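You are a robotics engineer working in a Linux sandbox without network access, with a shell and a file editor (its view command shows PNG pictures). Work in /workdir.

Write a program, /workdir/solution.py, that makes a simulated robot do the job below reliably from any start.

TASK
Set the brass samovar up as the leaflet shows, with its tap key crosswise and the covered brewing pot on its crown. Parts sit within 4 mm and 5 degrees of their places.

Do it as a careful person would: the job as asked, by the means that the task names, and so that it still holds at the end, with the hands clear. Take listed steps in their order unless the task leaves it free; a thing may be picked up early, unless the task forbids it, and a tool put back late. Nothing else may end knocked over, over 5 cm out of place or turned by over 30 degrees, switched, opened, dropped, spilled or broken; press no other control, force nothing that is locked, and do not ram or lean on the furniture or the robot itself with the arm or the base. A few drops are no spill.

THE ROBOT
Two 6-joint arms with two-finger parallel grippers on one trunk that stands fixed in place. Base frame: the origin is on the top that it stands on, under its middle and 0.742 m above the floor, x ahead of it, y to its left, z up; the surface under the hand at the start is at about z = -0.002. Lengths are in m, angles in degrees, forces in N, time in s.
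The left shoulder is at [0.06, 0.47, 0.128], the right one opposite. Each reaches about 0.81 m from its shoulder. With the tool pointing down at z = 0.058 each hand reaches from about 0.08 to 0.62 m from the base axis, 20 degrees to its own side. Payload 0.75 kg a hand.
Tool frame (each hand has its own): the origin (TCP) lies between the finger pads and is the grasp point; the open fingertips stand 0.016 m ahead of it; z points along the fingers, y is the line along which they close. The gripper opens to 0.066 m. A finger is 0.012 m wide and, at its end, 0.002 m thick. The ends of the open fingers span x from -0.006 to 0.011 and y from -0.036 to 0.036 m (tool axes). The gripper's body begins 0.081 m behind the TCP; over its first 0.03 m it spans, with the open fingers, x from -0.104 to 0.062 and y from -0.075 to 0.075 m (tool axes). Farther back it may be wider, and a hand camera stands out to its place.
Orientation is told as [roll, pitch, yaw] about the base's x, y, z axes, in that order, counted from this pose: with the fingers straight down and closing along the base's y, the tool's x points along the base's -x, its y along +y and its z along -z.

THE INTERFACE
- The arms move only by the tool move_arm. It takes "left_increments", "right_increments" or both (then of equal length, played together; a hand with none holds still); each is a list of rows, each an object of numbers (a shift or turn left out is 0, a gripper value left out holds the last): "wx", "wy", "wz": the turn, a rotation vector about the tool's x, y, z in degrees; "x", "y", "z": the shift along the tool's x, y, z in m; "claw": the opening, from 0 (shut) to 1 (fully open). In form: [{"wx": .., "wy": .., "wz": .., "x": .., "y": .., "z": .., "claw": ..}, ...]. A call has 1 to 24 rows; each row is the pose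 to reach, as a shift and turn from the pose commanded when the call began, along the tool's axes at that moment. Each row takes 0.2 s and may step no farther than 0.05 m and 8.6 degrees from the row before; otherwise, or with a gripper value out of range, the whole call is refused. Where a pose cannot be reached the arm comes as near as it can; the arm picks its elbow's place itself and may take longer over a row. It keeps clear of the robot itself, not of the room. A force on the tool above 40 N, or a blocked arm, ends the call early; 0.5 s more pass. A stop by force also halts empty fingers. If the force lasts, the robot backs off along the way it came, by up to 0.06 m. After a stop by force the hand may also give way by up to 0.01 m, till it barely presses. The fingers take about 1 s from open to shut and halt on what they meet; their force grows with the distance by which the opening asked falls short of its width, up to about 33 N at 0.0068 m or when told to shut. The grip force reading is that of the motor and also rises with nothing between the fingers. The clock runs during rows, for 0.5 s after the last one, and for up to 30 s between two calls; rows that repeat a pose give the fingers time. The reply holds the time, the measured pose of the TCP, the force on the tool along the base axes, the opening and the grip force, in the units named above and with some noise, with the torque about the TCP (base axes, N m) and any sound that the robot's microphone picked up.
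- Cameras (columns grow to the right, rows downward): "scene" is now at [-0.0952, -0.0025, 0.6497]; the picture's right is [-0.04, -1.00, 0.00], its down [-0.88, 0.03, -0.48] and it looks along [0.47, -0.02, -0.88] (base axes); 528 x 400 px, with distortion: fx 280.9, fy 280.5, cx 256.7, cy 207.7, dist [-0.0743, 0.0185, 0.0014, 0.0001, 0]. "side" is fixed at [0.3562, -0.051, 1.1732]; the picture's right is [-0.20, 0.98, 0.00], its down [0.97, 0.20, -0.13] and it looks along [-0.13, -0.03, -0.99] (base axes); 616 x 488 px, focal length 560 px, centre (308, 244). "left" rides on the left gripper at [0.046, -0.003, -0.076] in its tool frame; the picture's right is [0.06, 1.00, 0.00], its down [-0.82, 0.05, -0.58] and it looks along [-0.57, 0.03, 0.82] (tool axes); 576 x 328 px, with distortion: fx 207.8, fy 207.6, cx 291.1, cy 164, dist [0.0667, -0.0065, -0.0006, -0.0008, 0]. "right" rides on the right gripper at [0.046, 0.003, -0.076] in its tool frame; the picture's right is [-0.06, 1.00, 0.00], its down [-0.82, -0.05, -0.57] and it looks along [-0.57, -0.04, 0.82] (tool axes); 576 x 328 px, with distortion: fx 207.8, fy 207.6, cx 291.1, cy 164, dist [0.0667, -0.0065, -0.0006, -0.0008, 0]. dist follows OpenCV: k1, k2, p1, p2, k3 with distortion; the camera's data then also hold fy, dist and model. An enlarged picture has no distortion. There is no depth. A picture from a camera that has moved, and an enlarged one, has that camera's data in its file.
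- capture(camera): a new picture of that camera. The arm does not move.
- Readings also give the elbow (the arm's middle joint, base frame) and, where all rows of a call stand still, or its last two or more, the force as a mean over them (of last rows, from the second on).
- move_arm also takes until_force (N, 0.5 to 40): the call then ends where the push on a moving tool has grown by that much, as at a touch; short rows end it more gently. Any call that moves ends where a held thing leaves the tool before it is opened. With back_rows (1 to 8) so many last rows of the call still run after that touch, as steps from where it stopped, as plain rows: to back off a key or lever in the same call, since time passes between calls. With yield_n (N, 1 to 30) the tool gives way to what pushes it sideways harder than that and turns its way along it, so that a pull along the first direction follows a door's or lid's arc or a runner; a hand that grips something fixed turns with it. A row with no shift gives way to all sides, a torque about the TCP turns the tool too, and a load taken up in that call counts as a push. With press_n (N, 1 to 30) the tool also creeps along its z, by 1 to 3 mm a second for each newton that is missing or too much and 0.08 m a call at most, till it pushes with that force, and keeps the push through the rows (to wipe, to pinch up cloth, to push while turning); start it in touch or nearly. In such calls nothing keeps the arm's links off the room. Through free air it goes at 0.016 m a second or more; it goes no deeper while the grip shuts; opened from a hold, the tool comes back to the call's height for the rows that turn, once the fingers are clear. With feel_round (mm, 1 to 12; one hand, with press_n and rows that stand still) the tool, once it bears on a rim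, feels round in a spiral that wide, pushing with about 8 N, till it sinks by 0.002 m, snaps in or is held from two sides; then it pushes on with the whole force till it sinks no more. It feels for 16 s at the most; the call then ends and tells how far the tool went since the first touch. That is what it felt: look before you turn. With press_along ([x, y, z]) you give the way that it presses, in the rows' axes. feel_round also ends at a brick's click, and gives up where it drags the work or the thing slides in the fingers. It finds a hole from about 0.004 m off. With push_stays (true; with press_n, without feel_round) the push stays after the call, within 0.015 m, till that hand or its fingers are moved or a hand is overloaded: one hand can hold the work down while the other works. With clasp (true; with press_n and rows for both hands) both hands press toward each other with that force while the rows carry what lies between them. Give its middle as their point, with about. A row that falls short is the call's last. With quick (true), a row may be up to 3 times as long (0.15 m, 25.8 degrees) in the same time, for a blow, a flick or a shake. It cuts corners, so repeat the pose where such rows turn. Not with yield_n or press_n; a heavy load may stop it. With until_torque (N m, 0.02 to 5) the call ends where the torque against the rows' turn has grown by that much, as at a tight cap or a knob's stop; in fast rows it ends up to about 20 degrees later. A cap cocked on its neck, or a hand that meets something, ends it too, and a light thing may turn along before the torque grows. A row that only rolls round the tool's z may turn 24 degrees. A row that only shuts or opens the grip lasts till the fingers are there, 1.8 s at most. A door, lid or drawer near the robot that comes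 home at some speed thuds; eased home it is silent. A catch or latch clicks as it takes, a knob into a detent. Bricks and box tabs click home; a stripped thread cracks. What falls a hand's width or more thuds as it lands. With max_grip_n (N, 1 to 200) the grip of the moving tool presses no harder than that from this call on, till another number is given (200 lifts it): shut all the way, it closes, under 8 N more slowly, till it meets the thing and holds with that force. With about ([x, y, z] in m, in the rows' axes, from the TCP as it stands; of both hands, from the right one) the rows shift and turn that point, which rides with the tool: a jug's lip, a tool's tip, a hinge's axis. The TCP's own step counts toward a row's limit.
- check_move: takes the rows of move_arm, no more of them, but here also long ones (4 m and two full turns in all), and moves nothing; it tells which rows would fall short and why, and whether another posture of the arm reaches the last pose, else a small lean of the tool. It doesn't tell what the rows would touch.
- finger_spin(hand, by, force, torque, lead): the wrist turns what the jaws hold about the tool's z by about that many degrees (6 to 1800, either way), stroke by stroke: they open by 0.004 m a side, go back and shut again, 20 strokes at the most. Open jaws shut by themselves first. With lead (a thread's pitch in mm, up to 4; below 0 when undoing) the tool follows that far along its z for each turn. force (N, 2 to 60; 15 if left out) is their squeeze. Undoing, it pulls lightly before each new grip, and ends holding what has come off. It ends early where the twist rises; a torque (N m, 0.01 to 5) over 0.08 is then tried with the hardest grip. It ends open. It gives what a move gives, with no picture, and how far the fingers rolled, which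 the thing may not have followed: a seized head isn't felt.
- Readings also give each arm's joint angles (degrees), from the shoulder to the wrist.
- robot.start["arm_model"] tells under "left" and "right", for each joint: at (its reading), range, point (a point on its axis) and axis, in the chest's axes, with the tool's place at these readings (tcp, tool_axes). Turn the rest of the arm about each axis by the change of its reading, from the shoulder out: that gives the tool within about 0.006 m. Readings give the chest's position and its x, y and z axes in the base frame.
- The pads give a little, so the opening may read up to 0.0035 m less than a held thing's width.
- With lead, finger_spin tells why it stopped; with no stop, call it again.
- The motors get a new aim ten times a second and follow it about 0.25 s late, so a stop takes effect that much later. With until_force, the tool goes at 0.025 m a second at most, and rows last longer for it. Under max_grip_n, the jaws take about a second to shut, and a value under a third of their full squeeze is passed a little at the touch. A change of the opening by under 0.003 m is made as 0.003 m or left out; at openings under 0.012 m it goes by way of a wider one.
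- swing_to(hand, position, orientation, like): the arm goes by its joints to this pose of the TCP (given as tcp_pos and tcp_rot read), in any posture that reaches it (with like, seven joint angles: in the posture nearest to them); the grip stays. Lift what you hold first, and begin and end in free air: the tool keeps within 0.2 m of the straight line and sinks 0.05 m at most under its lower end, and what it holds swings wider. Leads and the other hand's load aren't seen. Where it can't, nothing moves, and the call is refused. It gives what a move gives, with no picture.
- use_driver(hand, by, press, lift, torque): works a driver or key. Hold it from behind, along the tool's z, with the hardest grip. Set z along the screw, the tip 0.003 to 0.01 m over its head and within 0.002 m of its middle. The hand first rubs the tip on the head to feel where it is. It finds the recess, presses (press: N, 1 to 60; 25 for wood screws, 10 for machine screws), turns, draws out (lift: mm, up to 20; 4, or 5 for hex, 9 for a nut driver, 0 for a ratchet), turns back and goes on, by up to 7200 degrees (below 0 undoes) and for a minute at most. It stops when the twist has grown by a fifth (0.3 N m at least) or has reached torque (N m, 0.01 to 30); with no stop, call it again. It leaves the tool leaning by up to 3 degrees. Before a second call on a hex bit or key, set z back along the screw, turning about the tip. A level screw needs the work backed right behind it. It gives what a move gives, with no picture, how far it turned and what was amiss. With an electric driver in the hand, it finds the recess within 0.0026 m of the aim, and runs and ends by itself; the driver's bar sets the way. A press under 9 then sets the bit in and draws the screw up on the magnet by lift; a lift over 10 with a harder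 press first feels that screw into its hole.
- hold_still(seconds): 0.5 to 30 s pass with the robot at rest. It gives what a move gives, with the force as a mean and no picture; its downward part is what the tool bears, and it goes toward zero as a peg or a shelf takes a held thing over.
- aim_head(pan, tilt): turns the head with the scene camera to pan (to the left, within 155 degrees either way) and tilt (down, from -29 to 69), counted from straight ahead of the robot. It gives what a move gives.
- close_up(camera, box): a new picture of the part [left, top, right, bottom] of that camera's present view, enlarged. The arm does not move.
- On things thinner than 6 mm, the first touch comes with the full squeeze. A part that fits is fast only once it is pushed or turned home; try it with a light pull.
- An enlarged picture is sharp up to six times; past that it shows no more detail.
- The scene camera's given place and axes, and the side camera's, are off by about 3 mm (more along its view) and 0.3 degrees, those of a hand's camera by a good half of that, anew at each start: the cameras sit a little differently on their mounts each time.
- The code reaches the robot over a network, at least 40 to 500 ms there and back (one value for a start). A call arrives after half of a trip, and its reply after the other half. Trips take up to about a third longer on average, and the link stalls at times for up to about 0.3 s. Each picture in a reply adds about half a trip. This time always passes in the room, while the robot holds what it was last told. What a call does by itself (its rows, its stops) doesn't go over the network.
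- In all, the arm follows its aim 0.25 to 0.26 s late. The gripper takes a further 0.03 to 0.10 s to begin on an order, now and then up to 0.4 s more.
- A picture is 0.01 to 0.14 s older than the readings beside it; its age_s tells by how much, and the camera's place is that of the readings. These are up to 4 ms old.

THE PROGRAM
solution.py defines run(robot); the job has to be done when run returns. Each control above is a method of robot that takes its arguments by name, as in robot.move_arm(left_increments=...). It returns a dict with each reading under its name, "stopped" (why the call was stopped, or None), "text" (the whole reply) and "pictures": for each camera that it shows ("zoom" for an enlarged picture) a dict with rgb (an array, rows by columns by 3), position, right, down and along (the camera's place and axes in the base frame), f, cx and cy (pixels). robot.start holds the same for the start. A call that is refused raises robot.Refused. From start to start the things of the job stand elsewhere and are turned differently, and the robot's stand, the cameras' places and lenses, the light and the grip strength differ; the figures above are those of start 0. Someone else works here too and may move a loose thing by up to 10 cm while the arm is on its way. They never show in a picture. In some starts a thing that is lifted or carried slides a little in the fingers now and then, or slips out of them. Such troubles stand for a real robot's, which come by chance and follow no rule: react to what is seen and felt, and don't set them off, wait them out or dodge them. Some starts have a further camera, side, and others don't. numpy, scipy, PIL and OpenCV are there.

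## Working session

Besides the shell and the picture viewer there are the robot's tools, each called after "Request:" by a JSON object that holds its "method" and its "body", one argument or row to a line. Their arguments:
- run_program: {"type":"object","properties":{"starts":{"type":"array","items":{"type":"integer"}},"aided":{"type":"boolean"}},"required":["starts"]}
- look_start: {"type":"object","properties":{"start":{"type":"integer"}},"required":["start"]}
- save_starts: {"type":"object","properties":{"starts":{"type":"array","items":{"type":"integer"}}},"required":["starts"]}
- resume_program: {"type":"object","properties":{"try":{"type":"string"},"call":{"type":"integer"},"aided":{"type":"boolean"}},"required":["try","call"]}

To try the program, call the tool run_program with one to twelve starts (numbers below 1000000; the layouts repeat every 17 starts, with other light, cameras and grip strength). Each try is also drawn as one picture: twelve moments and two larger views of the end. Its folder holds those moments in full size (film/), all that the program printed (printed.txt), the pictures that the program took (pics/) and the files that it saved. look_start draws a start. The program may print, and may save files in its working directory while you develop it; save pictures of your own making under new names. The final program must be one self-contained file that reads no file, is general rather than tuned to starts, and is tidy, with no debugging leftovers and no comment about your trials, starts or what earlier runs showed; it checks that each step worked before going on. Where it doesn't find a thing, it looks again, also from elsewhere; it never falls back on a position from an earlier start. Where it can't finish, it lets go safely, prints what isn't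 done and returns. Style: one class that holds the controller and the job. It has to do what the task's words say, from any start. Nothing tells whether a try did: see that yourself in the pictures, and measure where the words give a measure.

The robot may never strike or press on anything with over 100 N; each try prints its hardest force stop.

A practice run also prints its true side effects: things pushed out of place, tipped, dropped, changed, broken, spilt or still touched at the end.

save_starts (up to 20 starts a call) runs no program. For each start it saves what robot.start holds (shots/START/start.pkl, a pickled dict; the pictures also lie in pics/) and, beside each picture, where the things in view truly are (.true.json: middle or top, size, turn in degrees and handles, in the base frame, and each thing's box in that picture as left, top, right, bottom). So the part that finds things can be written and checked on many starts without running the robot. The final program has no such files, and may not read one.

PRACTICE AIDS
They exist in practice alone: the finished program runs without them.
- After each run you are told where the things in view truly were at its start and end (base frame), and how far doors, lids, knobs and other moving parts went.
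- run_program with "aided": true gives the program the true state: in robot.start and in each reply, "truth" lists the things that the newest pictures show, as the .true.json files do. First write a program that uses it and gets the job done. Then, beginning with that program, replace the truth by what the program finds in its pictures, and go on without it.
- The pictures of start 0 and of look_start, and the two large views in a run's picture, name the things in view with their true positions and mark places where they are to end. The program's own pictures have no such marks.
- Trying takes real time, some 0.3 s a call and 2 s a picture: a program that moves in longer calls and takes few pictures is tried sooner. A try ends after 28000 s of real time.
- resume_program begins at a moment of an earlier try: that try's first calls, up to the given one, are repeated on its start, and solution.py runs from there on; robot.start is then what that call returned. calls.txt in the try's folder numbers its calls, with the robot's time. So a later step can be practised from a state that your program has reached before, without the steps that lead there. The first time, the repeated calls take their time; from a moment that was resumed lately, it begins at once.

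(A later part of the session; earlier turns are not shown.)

```bash
cd /workdir && cat src/c_vision.py src/d_arm.py src/e_task.py
```

```text
# ---------------------------------------------------------------- pictures

def lens(picture):
    """The camera that took the picture, as an ideal pinhole; T is its pose."""
    u, _, vt = np.linalg.svd(np.c_[picture["right"], picture["down"], picture["along"]])
    dist = picture.get("dist")
    return SimpleNamespace(
        T=pose(u @ vt, picture["position"]), f=np.array([picture["f"], picture.get("fy") or picture["f"]]),
        c=np.array([picture["cx"], picture["cy"]]) - 0.5, size=np.array(picture["rgb"].shape[1::-1]),
        dist=np.zeros(5) if dist is None else np.asarray(dist, float), screens=[], cast=0.0)


def make_view(picture):
    view = lens(picture)
    K = np.array([[view.f[0], 0, view.c[0]], [0, view.f[1], view.c[1]], [0, 0, 1]])
    maps = cv2.initUndistortRectifyMap(K, view.dist, None, K, tuple(view.size), cv2.CV_32FC1)
    view.rgb = cv2.remap(np.ascontiguousarray(picture["rgb"]), *maps, cv2.INTER_CUBIC, borderMode=cv2.BORDER_REPLICATE)
    view.log, view.maps = np.log(cv2.GaussianBlur(view.rgb.astype(np.float32), (0, 0), 0.8) + 20), {}
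    return view


def project(view, points):
    p = carry(inverse(view.T), points)
    return p[..., :2] / np.maximum(p[..., 2:], 1e-4) * view.f + view.c


def inside(view, pixels, margin=2):
    return ((pixels >= margin) & (pixels <= view.size - 1 - margin)).all(-1)


def box_around(view, points):
    """The box of the camera's raw picture that holds the points, no smaller than it can enlarge sharply."""
    p = (project(view, points) - view.c) / view.f
    square = np.minimum((p * p).sum(1, keepdims=True), 2.5)
    pixels = np.clip(p * (1 + view.dist[0] * square + view.dist[1] * square ** 2) * view.f + view.c, 0, view.size)
    half = view.size * np.clip((np.ptp(pixels, axis=0) / view.size).max() * 1.1, 1 / 6, 1) / 2
    middle = np.clip((pixels.min(0) + pixels.max(0)) / 2, half, view.size - half)
    return [int(round(v)) for v in (*(middle - half), *(middle + half))]


def unscreened(view, points, screens):
    """The indices of the points that are in the view and behind none of the screens, each a (shape, pose, size)."""
    keep = np.flatnonzero(inside(view, project(view, points)))
    for form, T, size in screens:
        local = carry(inverse(T), np.vstack([points[keep], view.T[:3, 3]])) / (size * MM)
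        keep = keep[~hidden(form, local[:-1], local[-1])]
    return keep


def showing(view, form, T, size, probes, most):
    """The indices of those probes on the shape that can be seen, taken from no more than most of them."""
    some = np.unique(np.linspace(0, len(probes) - 1, min(most, len(probes))).astype(int))
    screens = [(form, T, size)] + [screen for screen in view.screens if screen[0] is not form]
    return some[unscreened(view, carry(T, probes[some] * size * MM), screens)]


def shown_lines(view, form, T, size, most=1200):
    """The shape's lines that show in the view: their points in space, pixels and unit normals in the picture."""
    points, tangents, probes = outline(form, carry(inverse(T), view.T[:3, 3]) / (size * MM))
    keep = showing(view, form, T, size, probes, most)
    world, tangents = carry(T, points[keep] * size * MM), tangents[keep] @ T[:3, :3].T
    keep = abs((tangents * unit(world - view.T[:3, 3])).sum(1)) < 0.94
    world, tangents = world[keep], tangents[keep]
    pixels = project(view, world)
    along = unit(project(view, world + 1e-4 * tangents) - pixels)
    return world, pixels, np.c_[-along[:, 1], along[:, 0]]


def shown_skin(view, form, T, size, most=300):
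    """The pixels of the shape's surface in the view, and the colour that each should have."""
    skin = form.skin[form.skin[:, 6] != OTHER]
    facing = unit(carry(inverse(T), view.T[:3, 3]) / (size * MM) - skin[:, :3])
    skin = skin[(facing * skin[:, 3:6]).sum(1) > 0.3]
    skin = skin[showing(view, form, T, size, skin[:, :3] + 0.3 * skin[:, 3:6], most)]
    return project(view, carry(T, skin[:, :3] * size * MM)), skin[:, 6].astype(int)


def find_edges(view, pixels, normals, reach):
    """For each line point, the signed distance to the likeliest edge of its direction, and that edge's clearness."""
    n = int(np.ceil(reach)) + 2
    steps = np.arange(-n, n + 1, dtype=np.float32)
    along = np.c_[normals[:, 1], -normals[:, 0]]
    strips = []
    for side in (-2, -1, 0, 1, 2):
        at = (pixels + side * along)[:, None] + steps[:, None] * normals[:, None]
        strips.append(cv2.remap(view.log, at.astype(np.float32), None, cv2.INTER_LINEAR, borderMode=cv2.BORDER_REPLICATE))
    strip = sum(strips) / 5
    across = np.linalg.norm(strip[:, 2:] - strip[:, :-2], axis=2) / 2
    lengthwise = np.linalg.norm(strips[4] + strips[3] - strips[1] - strips[0], axis=2)[:, 1:-1] / 6
    before, here, after = across[:, :-2], across[:, 1:-1], across[:, 2:]
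    peak = (here >= before) & (here > after) & (lengthwise[:, 1:-1] < 0.45 * here)
    offset = steps[2:-2] + 0.5 * (before - after) / np.minimum(before + after - 2 * here, -1e-9) * peak
    clear = peak * here ** 2 / (here ** 2 + 0.03 ** 2)
    best = (clear * np.exp(-2 * (offset / reach) ** 2)).argmax(1)
    rows = np.arange(len(pixels))
    return offset[rows, best], clear[rows, best]


def fit(view, form, T, size, covariance, reach=8):
    """Fits the shape's lines to the view's edges; covariance is that of the shift, turn and size to begin with.

    The result holds the pose and size, what the picture alone tells of them (information, and its pull away
    from them), and match: the share of the lines that lie on an edge.
    """
    found = SimpleNamespace(T=T, size=size, match=0.0, lines=0)
    stiffness, step = np.linalg.inv(covariance), np.zeros(7)
    for r in [*np.repeat(np.geomspace(reach, 2, 5), 2), 2, 2]:
        found.T, found.size = nudged(found.T, step), found.size + step[6]
        world, pixels, normals = shown_lines(view, form, found.T, found.size)
        if len(world) < 20:
            return SimpleNamespace(T=T, size=size, match=0.0, lines=0, information=np.zeros((7, 7)), pull=np.zeros(7))
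        offset, clear = find_edges(view, pixels, normals, r)
        p, lever = carry(inverse(view.T), world), world - found.T[:3, 3]
        n = normals * view.f / p[:, 2:]
        slope = np.c_[n, -(n * p[:, :2]).sum(1) / p[:, 2]] @ view.T[:3, :3].T
        J = np.c_[slope, np.cross(lever, slope), (slope * lever).sum(1) / found.size]
        variance = 0.5 ** 2 + (0.2 * MM * view.f[0] / p[:, 2]) ** 2
        weight = clear / (1 + (offset / (0.4 * r)) ** 2) ** 2 / variance * min(0.25, 40 / len(world))
        found.information, found.pull = J.T @ (J * weight[:, None]), J.T @ (offset * weight)
        step = np.linalg.solve(found.information + stiffness, found.pull + stiffness @ np.r_[gap(T, found.T), size - found.size])
    found.match, found.lines = float((np.minimum(2 * clear, 1) * np.exp(-(offset / 1.6) ** 4)).mean()), len(world)
    return found


def warmth(log):
    return log[..., 0] - log[..., 2]


def likeness_maps(view, level):
    """How well each pixel of the view, halved level / 2 times, suits an edge in eight directions and four colours."""
    if level not in view.maps:
        rgb = cv2.resize(view.rgb, None, fx=2 ** (-level / 2), fy=2 ** (-level / 2), interpolation=cv2.INTER_AREA)
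        log = np.log(cv2.GaussianBlur(rgb.astype(np.float32), (0, 0), 0.6) + 20)
        gx, gy = (cv2.Sobel(log, cv2.CV_32F, *order, scale=0.125) for order in ((1, 0), (0, 1)))
        xx, yy, xy = (gx * gx).sum(2), (gy * gy).sum(2), (gx * gy).sum(2)
        energy, twice = np.hypot(xx - yy, 2 * xy), np.arctan2(2 * xy, xx - yy)
        clear = energy / (energy + 0.03 ** 2 + 0.3 * cv2.dilate(energy, np.ones((3, 3))))
        maps = []
        for k in range(8):
            fits = cv2.GaussianBlur(clear * np.exp(4 * (np.cos(twice - k * np.pi / 4) - 1)), (0, 0), 0.7)
            fits = (fits + cv2.dilate(fits, np.ones((3, 3)))) / 2
            maps.append(fits - 0.5 * cv2.blur(fits, (15, 15)))
        warm, light = warmth(log) - view.cast, log.mean(2) - np.percentile(log.mean(2), 60)
        colours = [(warm - 0.25) / 0.4, np.minimum((0.4 - abs(warm)) / 0.2, (light + 0.5) / 0.6),
                   (-0.05 - warm) / 0.3, np.minimum(-light / 0.6, (0.6 - warm) / 0.3)]
        view.maps[level] = np.float32(maps + [np.clip(colour, 0, 1) for colour in colours])
    return view.maps[level]


def slide(maps, layers, pixels, reach):
    """The mean of maps[layer] over the pixels, for each shift of all of them by up to reach."""
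    total = np.zeros((2 * reach + 1, 2 * reach + 1), np.float32)
    for layer, (x, y) in zip(layers.tolist(), (np.round(pixels).astype(int) - reach).tolist()):
        x0, y0 = max(x, 0), max(y, 0)
        part = maps[layer, y0:max(y + 2 * reach + 1, 0), x0:max(x + 2 * reach + 1, 0)]
        total[y0 - y:y0 - y + part.shape[0], x0 - x:x0 - x + part.shape[1]] += part
    return total / max(len(pixels), 1)


def best_shift(view, form, T, size, within, radius=50):
    """Slides the shape's lines and colours over the view, reduced till the shape's radius is that many pixels.

    Gives the best score and the pose that goes with that shift.
    """
    depth = carry(inverse(view.T) @ T, form.middle * size * MM)[2]
    _, pixels, normals = shown_lines(view, form, T, size, most=300)
    if depth < 0.03 or len(pixels) < 15:
        return 0.0, T
    level = int(np.clip(round(2 * np.log2(form.radius * size * MM * view.f[0] / depth / radius)), 0, 8))
    maps, k = likeness_maps(view, level), 2 ** (-level / 2)
    reach = int(np.clip(within * k * view.f[0] / depth, 2, 120))
    layers = np.round(np.arctan2(normals[:, 1], normals[:, 0]) * 8 / np.pi).astype(int) % 8
    scores = slide(maps, layers, (pixels + 0.5) * k - 0.5, reach).clip(0)
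    pixels, colours = shown_skin(view, form, T, size, most=150)
    tints = [slide(maps, 8 + colours[colours == c], (pixels[colours == c] + 0.5) * k - 0.5, reach)
             for c in range(OTHER) if (colours == c).sum() >= 3]
    scores *= 0.2 + 0.8 * np.mean(tints, axis=0) if tints else 0.5
    row, column = np.unravel_index(scores.argmax(), scores.shape)
    shift = view.T[:3, :2] @ ((np.array([column, row]) - reach) / (k * view.f)) * depth
    return float(scores.max()), nudged(T, np.r_[shift, 0, 0, 0])


# ---------------------------------------------------------------- arms

TOOL_DOWN = np.diag([-1.0, 1, -1])
FRICTION = np.array([0.29, 0.46, 0.48, 0.14, 0.11, 0.22]) * DEG
SOFTNESS = np.array([0, 1.35, 1.35, 7, 7, 0]) * DEG


def about(axis, angles):
    """Turns about the y (1) or z (2) axis for an array of angles."""
    i, j = (2, 0) if axis == 1 else (0, 1)
    R = np.zeros(np.shape(angles) + (3, 3))
    R[..., axis, axis] = 1
    R[..., i, i] = R[..., j, j] = np.cos(angles)
    R[..., j, i] = np.sin(angles)
    R[..., i, j] = -np.sin(angles)
    return R


def make_arm(hand, start):
    """The arm's measures. Its six joint angles q are counted so that both arms follow the same formulas."""
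    model, moving = start["arm_model"][hand], [0, 1, 3, 4, 5, 6]
    points = np.array(model["point"])
    sign = np.sign(model["axis"][0][2]) ** np.array([1, 0, 0, 1, 0, 1])
    limits = np.sort(np.array(model["range"])[moving] * sign[:, None], axis=1)
    upper = about(2, -model["at"][0] * sign[0] * DEG) @ (points[3] - points[1])
    return SimpleNamespace(
        low=np.maximum(limits[:, 0] + 8, [-150, -55, 28, -140, 14, -170]) * DEG,
        high=np.minimum(limits[:, 1] - 5, [150, 90, 150, 140, 130, 170]) * DEG, slack=np.zeros(6),
        shoulder=points[1] + np.round(start["chest position"], 3), upper=np.linalg.norm(upper),
        crook=np.arctan2(upper[0], upper[2]) - model["at"][1] * DEG, fore=np.linalg.norm(points[5] - points[3]),
        tool=np.linalg.norm(model["tcp"] - points[5]))


def links(arm, q):
    """The poses of the upper arm, the forearm and the tool for joint angles q (one row or many)."""
    q = np.asarray(q, float)
    upper, fore, tool = np.tile(np.eye(4), (3,) + q.shape[:-1] + (1, 1))
    upper[..., :3, :3], upper[..., :3, 3] = about(2, q[..., 0]) @ about(1, q[..., 1]), arm.shoulder
    fore[..., :3, :3] = upper[..., :3, :3] @ about(1, q[..., 2])
    fore[..., :3, 3] = arm.shoulder + arm.upper * upper[..., :3, :3] @ about(1, arm.crook)[:, 2]
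    tool[..., :3, :3] = fore[..., :3, :3] @ about(2, q[..., 3]) @ about(1, q[..., 4]) @ about(2, q[..., 5])
    tool[..., :3, 3] = fore[..., :3, 3] + arm.fore * fore[..., :3, 2] + arm.tool * tool[..., :3, 2]
    return upper, fore, tool


def tool_pose(arm, q):
    return links(arm, q)[2]


def joints_for(arm, T):
    """Joint angles for the tool poses T with the elbow up and the wrist bent down; NaN where out of reach."""
    v = T[..., :3, 3] - arm.tool * T[..., :3, 2] - arm.shoulder
    out, length = np.hypot(v[..., 0], v[..., 1]), np.linalg.norm(v, axis=-1)
    with np.errstate(invalid="ignore"):
        at_shoulder = np.arccos((arm.upper ** 2 + length ** 2 - arm.fore ** 2) / (2 * arm.upper * length))
        at_wrist = np.arccos((arm.fore ** 2 + length ** 2 - arm.upper ** 2) / (2 * arm.fore * length))
    waist, lean = np.arctan2(v[..., 1], v[..., 0]), np.arctan2(out, v[..., 2])
    shoulder, fore = lean - at_shoulder - arm.crook, lean + at_wrist
    W = np.swapaxes(about(2, waist) @ about(1, fore), -1, -2) @ T[..., :3, :3]
    return np.stack([waist, shoulder, fore - shoulder, np.arctan2(W[..., 1, 2], W[..., 0, 2]),
                     np.arccos(np.clip(W[..., 2, 2], -1, 1)), np.arctan2(W[..., 2, 1], -W[..., 2, 0])], axis=-1)


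def lag(arm, q, slack):
    """How far the command must lead the joints: they sag under the arm's weight and trail by their friction."""
    _, fore, tool = links(arm, q + 1e-3 * np.eye(7, 6))
    energy = 0.8 * fore[:, 2, 3] + 1.3 * tool[:, 2, 3] - 0.92 * arm.tool * tool[:, 2, 2]
    return SOFTNESS * (energy[:6] - energy[6]) / 1e-3 + FRICTION * slack


def strain(arm, q):
    """A cost that grows as the joints near their limits, and is infinite beyond them."""
    room = np.nan_to_num(np.minimum(q - arm.low, arm.high - q), nan=-1.0)
    cost = (np.maximum(1 - room / (np.array([20, 15, 20, 70, 20, 20]) * DEG), 0) ** 2).sum(-1)
    return np.where((room > 0).all(-1), 2 * cost, np.inf)


def between(arm, a, b, length, turn_by):
    """Joint angles from a on to b, in steps that move the tool by no more than that length and that turn."""
    poses = tool_pose(arm, np.linspace(a, b, 9))
    steps = np.array([gap(A, B) for A, B in zip(poses[1:], poses)])
    count = 8 * max(np.linalg.norm(steps[:, :3], axis=1).max() / length, np.linalg.norm(steps[:, 3:], axis=1).max() / turn_by)
    return np.linspace(a, b, int(count) + 2)[1:]


def raised(T, height):
    return pose(None, height * Z) @ T


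def backed(T, length):
    return T @ pose(None, -length * Z)


def tilted(facing, tilt):
    """The tool's turn with the fingers tilted from straight down towards that heading."""
    return about(2, facing) @ about(1, -np.asarray(tilt)) @ TOOL_DOWN


# ---------------------------------------------------------------- the parts

HANDS = ("left", "right")
HEADINGS, TILTS = np.arange(0, 360, 15) * DEG, np.arange(-170, 181, 10) * DEG
PAD = np.array([3.3, 0, 10]) * MM
OPEN = 66
STAND_OFF = 0.07
HOVER = 0.04
PRESS = 0.009

# In the leaflet's order, in mm at the nominal size. seat: the part's place in the samovar's frame. on: what guides
# it there. follows: by what share it goes with that guide's play. entry: how far above its seat the guide begins.
# slack: how far off its seat it is left. turns: in how many ways it fits. grip: the height at which it is held.
# widths: its width there, for a hand that faces along its x and for one that faces along its y.
PARTS = dict(
    key=SimpleNamespace(seat=(0, -108, 68), on="samovar", entry=22, slack=3, turns=2, grip=43, widths=(5, 30)),
    lid=SimpleNamespace(seat=(0, 0, 173), on="samovar", entry=36, slack=3, turns=2, grip=29, widths=(53, 53)),
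    crown=SimpleNamespace(seat=(0, 0, 208), on="samovar", entry=18, slack=3, turns=24, grip=15, widths=(52, 52)),
    pot=SimpleNamespace(seat=(0, 0, 243), on="crown", follows=0.4, entry=7, slack=1.8, turns=1, grip=62.5, widths=(49, 49)),
    cover=SimpleNamespace(seat=(0, 0, 302), on="pot", follows=0.9, entry=7, slack=3, turns=24, grip=23, widths=(15, 15)))
THINGS = ("samovar", "leaflet", *PARTS)


def crowding(clearance):
    return (0.006 / clearance) ** 2 + 0.01 / clearance if clearance > 0.0025 else np.inf


@lru_cache(None)
def grasps(name, size):
    """The part's grasps by heading and tilt: the tool's poses in its frame, the openings in mm, and costs."""
    part = PARTS[name]
    poses = np.tile(np.eye(4), (len(HEADINGS), len(TILTS), 1, 1))
    poses[..., :3, :3] = tilted(HEADINGS[:, None], TILTS[None])
    poses[..., :3, 3] = part.grip * size * MM * Z - poses[..., :3, :3] @ PAD
    quarter = HEADINGS / (np.pi / 2)
    widths = np.array(part.widths)[np.round(quarter).astype(int) % 2] * size
    openings = np.minimum(widths + 22, OPEN).astype(int)
    allowed = (part.widths[0] == part.widths[1]) | np.isclose(quarter, np.round(quarter))
    costs, points = np.full(poses.shape[:2], np.inf), corners_of(SHAPES[name], np.eye(4), size)
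    for i, j in product(np.flatnonzero(allowed), range(len(TILTS))):
        gaps = [distance(hand_shape(openings[i]), backed(poses[i, j], back), points, 0.02) for back in (0, 0.012, 0.025)]
        costs[i, j] = 0.4 * crowding(min(gaps)) + (widths[i] > min(widths))
    return SimpleNamespace(poses=poses, openings=np.tile(openings[:, None], len(TILTS)), costs=costs)


@lru_cache(None)
def wrapping(name, size):
    """A full-size block around the part."""
    directions = unit([d for d in product((-1, 0, 1), repeat=3) if any(d)])
    hull = SHAPES[name].hull * size
    return SimpleNamespace(blocks=[np.c_[directions, -(hull @ directions.T).max(0)]], hull=hull[::10],
                           middle=SHAPES[name].middle * size, radius=SHAPES[name].radius * size)


def resting(name, R, spot, size):
    """The thing's pose when it is turned by R and has its middle above that spot of the table."""
    form = SHAPES[name]
    middle, lowest = R @ form.middle, (form.hull @ R[2]).min()
    if name == "samovar":
        lowest = 0
    return pose(R, spot - np.array([middle[0], middle[1], lowest]) * size * MM)
```

```bash
cd /workdir && cat src/f_job.py src/g_find.py
```

```text
# ---------------------------------------------------------------- the job

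# The estimate holds six numbers for each of these: the error of a pose, or the offsets of an arm's joints.
CAMERAS = ("scene", "side", *HANDS)
SLOTS = {name: slice(6 * i, 6 * i + 6) for i, name in enumerate(
    [*THINGS, "fingers", *[camera + " camera" for camera in CAMERAS], *[hand + " arm" for hand in HANDS]])}
SIZE = 6 * len(SLOTS)


def spread(shift, turn_by, upright=False):
    """Expected errors of a pose in mm and degrees; an upright thing keeps its height and does not tilt."""
    return np.r_[[shift * MM] * 3, [turn_by * DEG] * 3] * ([1, 1, 0, 0, 0, 1] if upright else 1)


class SamovarJob:
    """Sets the samovar up. A step that goes wrong raises RuntimeError, and is begun anew from what is then seen."""

    def __init__(self, robot):
        self.robot, self.reading, self.q = robot, {}, {}
        self.arms = {hand: make_arm(hand, robot.start) for hand in HANDS}
        self.anchors, self.holders, self.grasps, self.ways_out = {}, {}, {}, {}
        self.lenses, self.mounts, self.casts, self.kept_views = {}, {}, {}, {}
        errors = np.zeros(SIZE + 1)
        errors[SIZE] = 0.05
        for camera in CAMERAS:
            errors[SLOTS[camera + " camera"]] = spread(2, 0.2) if camera in HANDS else spread(4, 0.35)
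        for hand in HANDS:
            errors[SLOTS[hand + " arm"]] = np.array([0.8, 0.7, 0.7, 2.5, 2.5, 2.5]) * DEG
        self.state, self.covariance = np.zeros(SIZE + 1), np.diag(errors ** 2)
        self.take_in(robot.start)

    # ------------------------------------------------------------ what is known

    def take_in(self, reply):
        self.reading.update(reply)
        for hand, arm in self.arms.items():
            R = Rotation.from_euler("xyz", self.reading[hand + "_tcp_rot"], degrees=True).as_matrix() @ TOOL_DOWN
            q = joints_for(arm, pose(R, self.reading[hand + "_tcp_pos"]))
            moved = abs(q - self.q.get(hand, q)).max()
            self.widen(hand + " arm", np.array([0.04, 0.05, 0.05, 0.15, 0.15, 0.15]) * DEG * np.sqrt(min(moved / 0.3, 1)))
            self.q[hand] = q
        for camera, picture in (reply.get("pictures") or {}).items():
            if camera in CAMERAS:
                self.lenses[camera] = lens(picture)
                self.mounts[camera] = self.mounted(camera, self.lenses[camera].T)
        return reply

    def mounted(self, camera, T):
        return inverse(tool_pose(self.arms[camera], self.q[camera])) @ T if camera in HANDS else T

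    def widen(self, slot, errors):
        self.covariance[SLOTS[slot], SLOTS[slot]] += np.diag(np.square(errors))

    def where(self, name, state=None):
        """The true pose of a hand's tool or of a thing, as far as it is known."""
        state = self.state if state is None else state
        if name in HANDS:
            return tool_pose(self.arms[name], self.q[name] + state[SLOTS[name + " arm"]])
        T = nudged(self.anchors[name], state[SLOTS[name]])
        return self.where(self.holders[name], state) @ T if self.holders[name] else T

    def eye(self, camera, state=None):
        state = self.state if state is None else state
        T = self.mounts[camera] @ nudged(np.eye(4), state[SLOTS[camera + " camera"]])
        return self.where(camera, state) @ T if camera in HANDS else T

    def size(self, name="samovar"):
        return 1.0 if name in ("leaflet", "fingers") else 1 + self.state[SIZE]

    def table(self):
        return self.where("samovar")[2, 3] if "samovar" in self.anchors else 0.0

    def suppose(self, name, T, errors, holder=None):
        """Takes the thing to be at T within those errors, and to move with its holder from now on."""
        if name != "samovar":
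            self.covariance[SLOTS[name]] = self.covariance[:, SLOTS[name]] = 0
        self.anchors[name], self.holders[name] = inverse(self.where(holder)) @ T if holder else T, holder
        self.state[SLOTS[name]] = 0
        self.widen(name, errors)

    def held(self, hand):
        return next((name for name in PARTS if self.holders.get(name) == hand), None)

    def opening(self, hand):
        return round(self.reading[hand + "_grip_width"] / MM)

    def place(self, name):
        """The pose in which the part belongs on the samovar."""
        return self.where("samovar") @ pose(None, np.array(PARTS[name].seat) * self.size() * MM)

    def seat(self, name):
        """The part's place, shifted some way towards the part that guides it, for that has play of its own."""
        part, T = PARTS[name], self.place(name)
        if part.on == "samovar":
            return T
        below = self.where(part.on) @ pose(None, (part.seat[2] - PARTS[part.on].seat[2]) * self.size() * MM * Z)
        return nudged(T, np.r_[below[:3, 3] - T[:3, 3], turn_of(swing(T[:3, 2], below[:3, 2]))] * part.follows)

    def misfit(self, name, goal):
        """How far the part is from that pose, as a length and an angle."""
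        part, T = PARTS[name], inverse(goal) @ self.where(name)
        twist = wrap(heading(T[:3, 0]), 2 * np.pi / part.turns) if part.turns < 3 else 0
        return np.linalg.norm(T[:3, 3]), np.hypot(angle(T[:3, 2], Z), twist)

    def bodies(self, hand, q=None, opening=None):
        """The arm's shapes with their poses, at its present or at other true joint angles."""
        q = self.q[hand] + self.state[SLOTS[hand + " arm"]] if q is None else q
        forms = SHAPES["upper_arm"], SHAPES["forearm"], hand_shape(self.opening(hand) if opening is None else opening)
        return list(zip(forms, links(self.arms[hand], q)))

    def screens(self, hands=HANDS, without=()):
        """All that is known to stand in the room, each as (shape, pose, size)."""
        return ([(SHAPES["stand"], np.eye(4), 1.0)] + [(*body, 1.0) for hand in hands for body in self.bodies(hand)]
                + [(SHAPES[name], self.where(name), self.size(name)) for name in self.anchors if name not in without])

    # ------------------------------------------------------------ seeing

    def posed(self, view, camera):
        view.camera, view.T, view.screens = camera, self.eye(camera), self.screens()
        view.cast = self.casts.get(camera, 0.0)
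        return view

    def turn_head(self, point):
        """Turns the head to the point, if the scene camera rides on it and has the point near its picture's rim."""
        view = self.posed(self.lenses["scene"], "scene")
        if "head pan, tilt" in self.reading and not inside(view, project(view, point), margin=0.15 * view.size[1]):
            ray = point - view.T[:3, 3]
            tilt = np.arctan2(-ray[2], np.hypot(*ray[:2]))
            self.take_in(self.robot.aim_head(pan=heading(ray) / DEG, tilt=float(np.clip(tilt / DEG, 0, 68))))
            self.take_in(self.robot.capture(camera="scene"))
            self.widen("scene camera", spread(0.3, 0.05))

    def picture(self, camera, points):
        """A new picture of the points, enlarged as far as they allow."""
        frame = box_around(self.posed(self.lenses[camera], camera), points)
        view = make_view(self.take_in(self.robot.close_up(camera=camera, box=frame))["pictures"]["zoom"])
        self.mounts[camera] = self.mounted(camera, view.T)
        return self.posed(view, camera)

    def observe(self, view, name):
        """Fits the thing in the view near where it is supposed to be. If it shows there, the estimate takes it in."""
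        view, form, T, size = self.posed(view, view.camera), SHAPES[name], self.where(name), self.size(name)
        if name == "fingers":
            view.screens = []
        slopes = np.zeros((7, SIZE + 1))
        slopes[6, SIZE] = name not in ("leaflet", "fingers")
        for i in np.flatnonzero(np.diag(self.covariance)[:SIZE]):
            state = self.state + 1e-4 * (np.arange(SIZE + 1) == i)
            slopes[:6, i] = gap(view.T @ inverse(self.eye(view.camera, state)) @ self.where(name, state), T) / 1e-4
        flaws = np.diag(np.r_[spread(0.25, 0.25 / form.radius / DEG), 0.2 / form.radius] ** 2)
        doubt = slopes @ self.covariance @ slopes.T + flaws
        within = 3 * np.sqrt(np.linalg.eigvalsh(doubt[:3, :3]).max()) + 0.004
        best = None
        for start, favour in ((T, 0.03), (best_shift(view, form, T, size, within)[1], 0)):
            found = fit(view, form, start, size, 2 * doubt)
            noise = np.linalg.inv(found.information + np.diag(np.r_[spread(50, 60), 0.5] ** -2))
            found.surprise = np.r_[gap(found.T, T), found.size - size] + noise @ found.pull
            found.weights = np.linalg.inv(doubt + noise)
            found.odd = found.surprise @ found.weights @ found.surprise
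            found.merit = found.match + favour + 0.1 * (found.odd < 40)
            best = found if best is None or found.merit > best.merit else best
        self.note("fit", view, name, best)
        if best.match < 0.55 or best.odd > 40:
            return False
        gain = self.covariance @ slopes.T @ best.weights
        self.state += gain @ best.surprise
        self.covariance -= gain @ slopes @ self.covariance
        self.covariance = (self.covariance + self.covariance.T) / 2
        self.note("fit", view, name, best, True)
        return True

    def note(self, *arguments):
        pass

    def share_in_view(self, view, name):
        """The share of the thing's lines that show in the view."""
        thing = SHAPES[name], self.where(name), self.size(name)
        bare = SimpleNamespace(T=view.T, f=np.ones(2), c=np.full(2, 1e6), size=np.full(2, 2e6), screens=[])
        return len(shown_lines(view, *thing, most=300)[0]) / max(len(shown_lines(bare, *thing, most=300)[0]), 1)

    def look(self, names, first=None, enough=1):
        """Looks at the things with one camera after another till enough have shown the first of them.

        Gives the number of cameras that showed it, and the number that should have done so but did not.
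        """
        points = corners_of(SHAPES[names[0]], self.where(names[0]), self.size(names[0]))[::7]
        middle = points.mean(0)
        for name in names[1:]:
            others = corners_of(SHAPES[name], self.where(name), self.size(name))[::7]
            points = np.vstack([points, others[np.linalg.norm(others - middle, axis=1) < 0.2]])
        self.turn_head(middle)
        shares = {camera: self.share_in_view(self.posed(view, camera), names[0]) for camera, view in self.lenses.items()}
        shown = missed = 0
        for camera in sorted(shares, key=lambda c: -shares[c] - (c == first) + 0.3 * (c in HANDS)):
            if shares[camera] > 0.2 and shown < enough:
                margin = 0.01 + 0.05 * np.linalg.norm(self.eye(camera)[:3, 3] - middle) * (camera in HANDS)
                view = self.picture(camera, points + margin * unit(points - middle))
                for name in names[:0:-1]:
                    if self.share_in_view(view, name) > (0.1 if name == "samovar" else 0.3):
                        self.observe(view, name)
                seen = self.observe(view, names[0])
                shown, missed = shown + seen, missed + (not seen and shares[camera] > 0.4)
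        return shown, missed

    def calibrate(self):
        """Finds each hand camera's place against its own fingers, and each camera's colour cast from the table."""
        spots = np.array(list(product(np.arange(0, 0.56, 0.03), np.arange(-0.45, 0.46, 0.03), [0])))
        for camera, picture in self.robot.start["pictures"].items():
            view = self.posed(make_view(picture), camera)
            columns, rows = project(view, spots[unscreened(view, spots, view.screens)]).astype(int).T
            colours = view.log[rows, columns] if len(rows) > 30 else view.log.reshape(-1, 3)
            self.casts[camera] = np.percentile(warmth(colours[colours.mean(1) >= np.percentile(colours.mean(1), 30)]), 30)
            if camera in HANDS and self.opening(camera) >= OPEN - 1:
                self.suppose("fingers", self.where(camera), spread(0.2, 0.1), holder=camera)
                self.observe(view, "fingers")
                del self.anchors["fingers"]

    # ------------------------------------------------------------ moving

    def move(self, hand, rows, **options):
        self.kept_views.clear()
        reply = self.take_in(self.robot.move_arm(**{hand + "_increments": rows}, **options))
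        if reply["stopped"]:
            raise RuntimeError(f"the {hand} arm was stopped ({reply['stopped']})")

    def grip(self, hand, opening):
        self.move(hand, [{"claw": opening / OPEN}])

    def command(self, hand, commands):
        """Shifts the arm's command as from the first of these joint angles through all the others."""
        origin, *poses = tool_pose(self.arms[hand], commands)
        steps = [gap(inverse(origin) @ T, np.eye(4)) / [1, 1, 1, DEG, DEG, DEG] for T in poses]
        self.move(hand, [dict(zip(("x", "y", "z", "wx", "wy", "wz"), step.tolist())) for step in steps])

    def follow(self, hand, path, past_friction=True):
        """Runs the arm through these true joint angles."""
        arm, path = self.arms[hand], [q - self.state[SLOTS[hand + " arm"]] for q in path]
        while path:
            mark = self.q[hand]
            commands = [mark + lag(arm, mark, arm.slack)]
            while path and len(commands) < 20:
                q = path.pop(0)
                moving = (abs(q - mark) > 0.05 * DEG) & past_friction
                arm.slack, mark = np.where(moving, np.sign(q - mark), arm.slack), np.where(moving, q, mark)
                commands += list(between(arm, commands[-1], q + lag(arm, q, arm.slack), 0.047, 8 * DEG))
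            self.command(hand, commands)

    def glide(self, hand, T, pace=0.012, past_friction=True):
        """Moves the tool to T along a straight line, by about pace in a row."""
        arm, start = self.arms[hand], self.where(hand)
        step = gap(T, start)
        count = int(np.linalg.norm(step * [1, 1, 1, 0.17, 0.17, 0.17]) / pace) + 1
        path = joints_for(arm, np.array([nudged(start, step * (i + 1) / count) for i in range(count)]))
        if not ((path > arm.low - 6 * DEG) & (path < arm.high + 6 * DEG)).all():
            raise RuntimeError(f"the {hand} arm cannot reach")
        self.follow(hand, path, past_friction)

    def trim(self, hand, T, within):
        """Corrects the tool's place with the three big joints till it is that near to T, or twice that in height."""
        arm = self.arms[hand]
        for _ in range(8):
            error, q = gap(T, self.where(hand))[:3], self.q[hand]
            if np.linalg.norm(error * [1, 1, 0.5]) < within:
                return
            places = tool_pose(arm, q + 1e-4 * np.eye(4, 6, -1))[:, :3, 3]
            step = np.r_[np.linalg.solve((places[1:] - places[0]).T / 1e-4, error), 0, 0, 0]
            before, arm.slack = arm.slack, np.where(abs(step) > 0.04 * DEG, np.sign(step), arm.slack)
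            self.command(hand, np.linspace(q, q + step + 0.7 * FRICTION * (arm.slack - before), 6))
            if np.linalg.norm(gap(T, self.where(hand))[:3]) > np.linalg.norm(error) + 0.006:
                return

    def room(self, hand, without=()):
        """What this hand must keep clear of: points, and the corners of the space over the table."""
        others = [other for other in HANDS if other != hand]
        points = np.vstack([corners_of(*screen) for screen in self.screens(others, (self.held(hand), *without))])
        points = points[np.unique(np.round(points / 0.004), axis=0, return_index=True)[1]]
        floor = self.table() + 0.01 if "samovar" in self.anchors else 0.24
        return SimpleNamespace(points=points, low=np.array([-0.25, -0.7, floor]),
                               high=np.array([max(points[:, 0].max() + 0.02, 0.58), 0.7, 1.0]))

    def clearance(self, hand, q, opening, room, load=()):
        """How near the arm comes to anything at these true joint angles; load holds shapes in the tool's frame."""
        upper, fore, (form, tool) = self.bodies(hand, q, opening)
        carried = [(form, tool)] + [(shape, tool @ T) for shape, T in load]
        own = np.vstack([corners_of(*upper), corners_of(*fore)[fore[0].hull[:, 2] < 200]])
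        corners = np.vstack([corners_of(*body) for body in carried])
        corners[:len(form.hull), 2] += 0.018 * (form.hull[:, 2] > -20)
        return min(*[distance(*body, room.points) for body in (upper, fore, *carried)], distance(form, tool, own),
                   (corners - room.low).min(), (room.high - corners).min())

    def stations(self, hand, q):
        """Postures above this one, from which the arm may swing over to elsewhere."""
        arm, T = self.arms[hand], tool_pose(self.arms[hand], q)
        inward = -unit((T[:3, 3] - arm.shoulder) * [1, 1, 0])
        options = joints_for(arm, np.array([pose(None, up * Z + pull * inward) @ T for up, pull in
                                            product((0.06, 0.12, 0.19, 0.26, 0.33), (0, 0.07, 0.15))]))
        folded = np.array([[q[0] / DEG, -20, 85, 0, bend, 0] for bend in (60, 100)]) * DEG
        return [q, *options[np.isfinite(strain(arm, options))], *folded]

    def route(self, hand, T):
        """A free way to T in three legs: up, over and down. It passes above the samovar's height where it can."""
        arm, room, name, opening = self.arms[hand], self.room(hand), self.held(hand), self.opening(hand)
        start, goal = self.q[hand] + self.state[SLOTS[hand + " arm"]], joints_for(arm, T)
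        if not np.isfinite(goal).all():
            raise RuntimeError(f"the {hand} arm cannot reach")
        load = [(wrapping(name, round(self.size(), 2)), inverse(self.where(hand)) @ self.where(name))] if name else []
        least = min(0.015, *[self.clearance(hand, q, opening, room, load) - 0.002 for q in (start, goal)])
        centre = self.where("samovar")[:2, 3] if "samovar" in self.anchors else np.array([0.3, 0])
        near = np.linalg.norm(room.points[:, :2] - centre, axis=1) < 0.03
        height = max(0.24, room.points[near, 2].max(initial=0)) + 0.04 + (PARTS[name].grip * MM if name else 0)
        ups, downs = self.stations(hand, start), self.stations(hand, goal)
        nodes = ups + downs

        @lru_cache(None)
        def length(a, b):
            p = tool_pose(arm, np.linspace(nodes[a], nodes[b], 12))[:, :3, 3]
            low = np.clip((height - p[1:, 2]) / 0.05, 0, 1) * (np.linalg.norm(p[1:, :2] - centre, axis=1) < 0.33)
            steps = np.diff(p, axis=0)
            return (np.linalg.norm(steps, axis=1) + 4 * low * np.hypot(*steps.T[:2])).sum() + 0.05 * abs(nodes[a] - nodes[b]).max()

        @lru_cache(None)
        def risk(a, b):
            total = 0.0
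            for q in between(arm, nodes[a], nodes[b], 0.025, 8 * DEG) if a != b else ():
                free = self.clearance(hand, q, opening, room, load)
                if free < least:
                    return np.inf
                total += 0.08 * max(1 - free / 0.05, 0) ** 2
            return total

        ways = [[(0, a), (a, b), (b, len(ups))] for a in range(len(ups)) for b in range(len(ups), len(nodes))]
        best, lowest = None, np.inf
        for cost, way in sorted((sum(length(*leg) for leg in way), way) for way in ways):
            for leg in way[::2] + way[1:2]:
                cost += risk(*leg) if cost < lowest else 0
            if cost < lowest:
                best, lowest = way, cost
        if best is None:
            raise RuntimeError(f"the {hand} arm finds no free way")
        return [list(between(arm, nodes[a], nodes[b], 0.028, 6 * DEG)) if a != b else [] for a, b in best]

    def travel(self, hand, T, watched=()):
        """Takes the hand through free air to T. Before it goes down, it sees that the watched things have stayed."""
        up, over, down = self.route(hand, T)
        self.follow(hand, up + over)
        for name in watched if down else ():
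            self.check(name, first=hand)
        self.follow(hand, down)

    def park(self, hand):
        """Puts the hand beside the work, with its camera facing the middle of the table."""
        side = np.sign(self.arms[hand].shoulder[1])
        T = pose(tilted(-side * 75 * DEG, 25 * DEG), (0.24, side * 0.43, 0.35))
        if np.linalg.norm(gap(T, self.where(hand)) * [1, 1, 1, 0.2, 0.2, 0.2]) > 0.04:
            self.travel(hand, T)
        if not self.held(hand) and self.opening(hand) < OPEN - 1:
            self.grip(hand, OPEN)

    # ------------------------------------------------------------ finding

    def check(self, name, first=None):
        """Looks whether the thing is still where it was. If not, it is found anew and the step under way is given up."""
        before = self.where(name)
        shown, missed = self.look([name], first)
        if missed and not shown:
            self.widen(name, spread(3, 4, upright=name == "samovar"))
            if not self.look([name], first, enough=2)[0]:
                self.locate(name)
        if np.linalg.norm(gap(self.where(name), before)[:3]) > 0.012:
            raise RuntimeError(f"the {name} has been moved")
```

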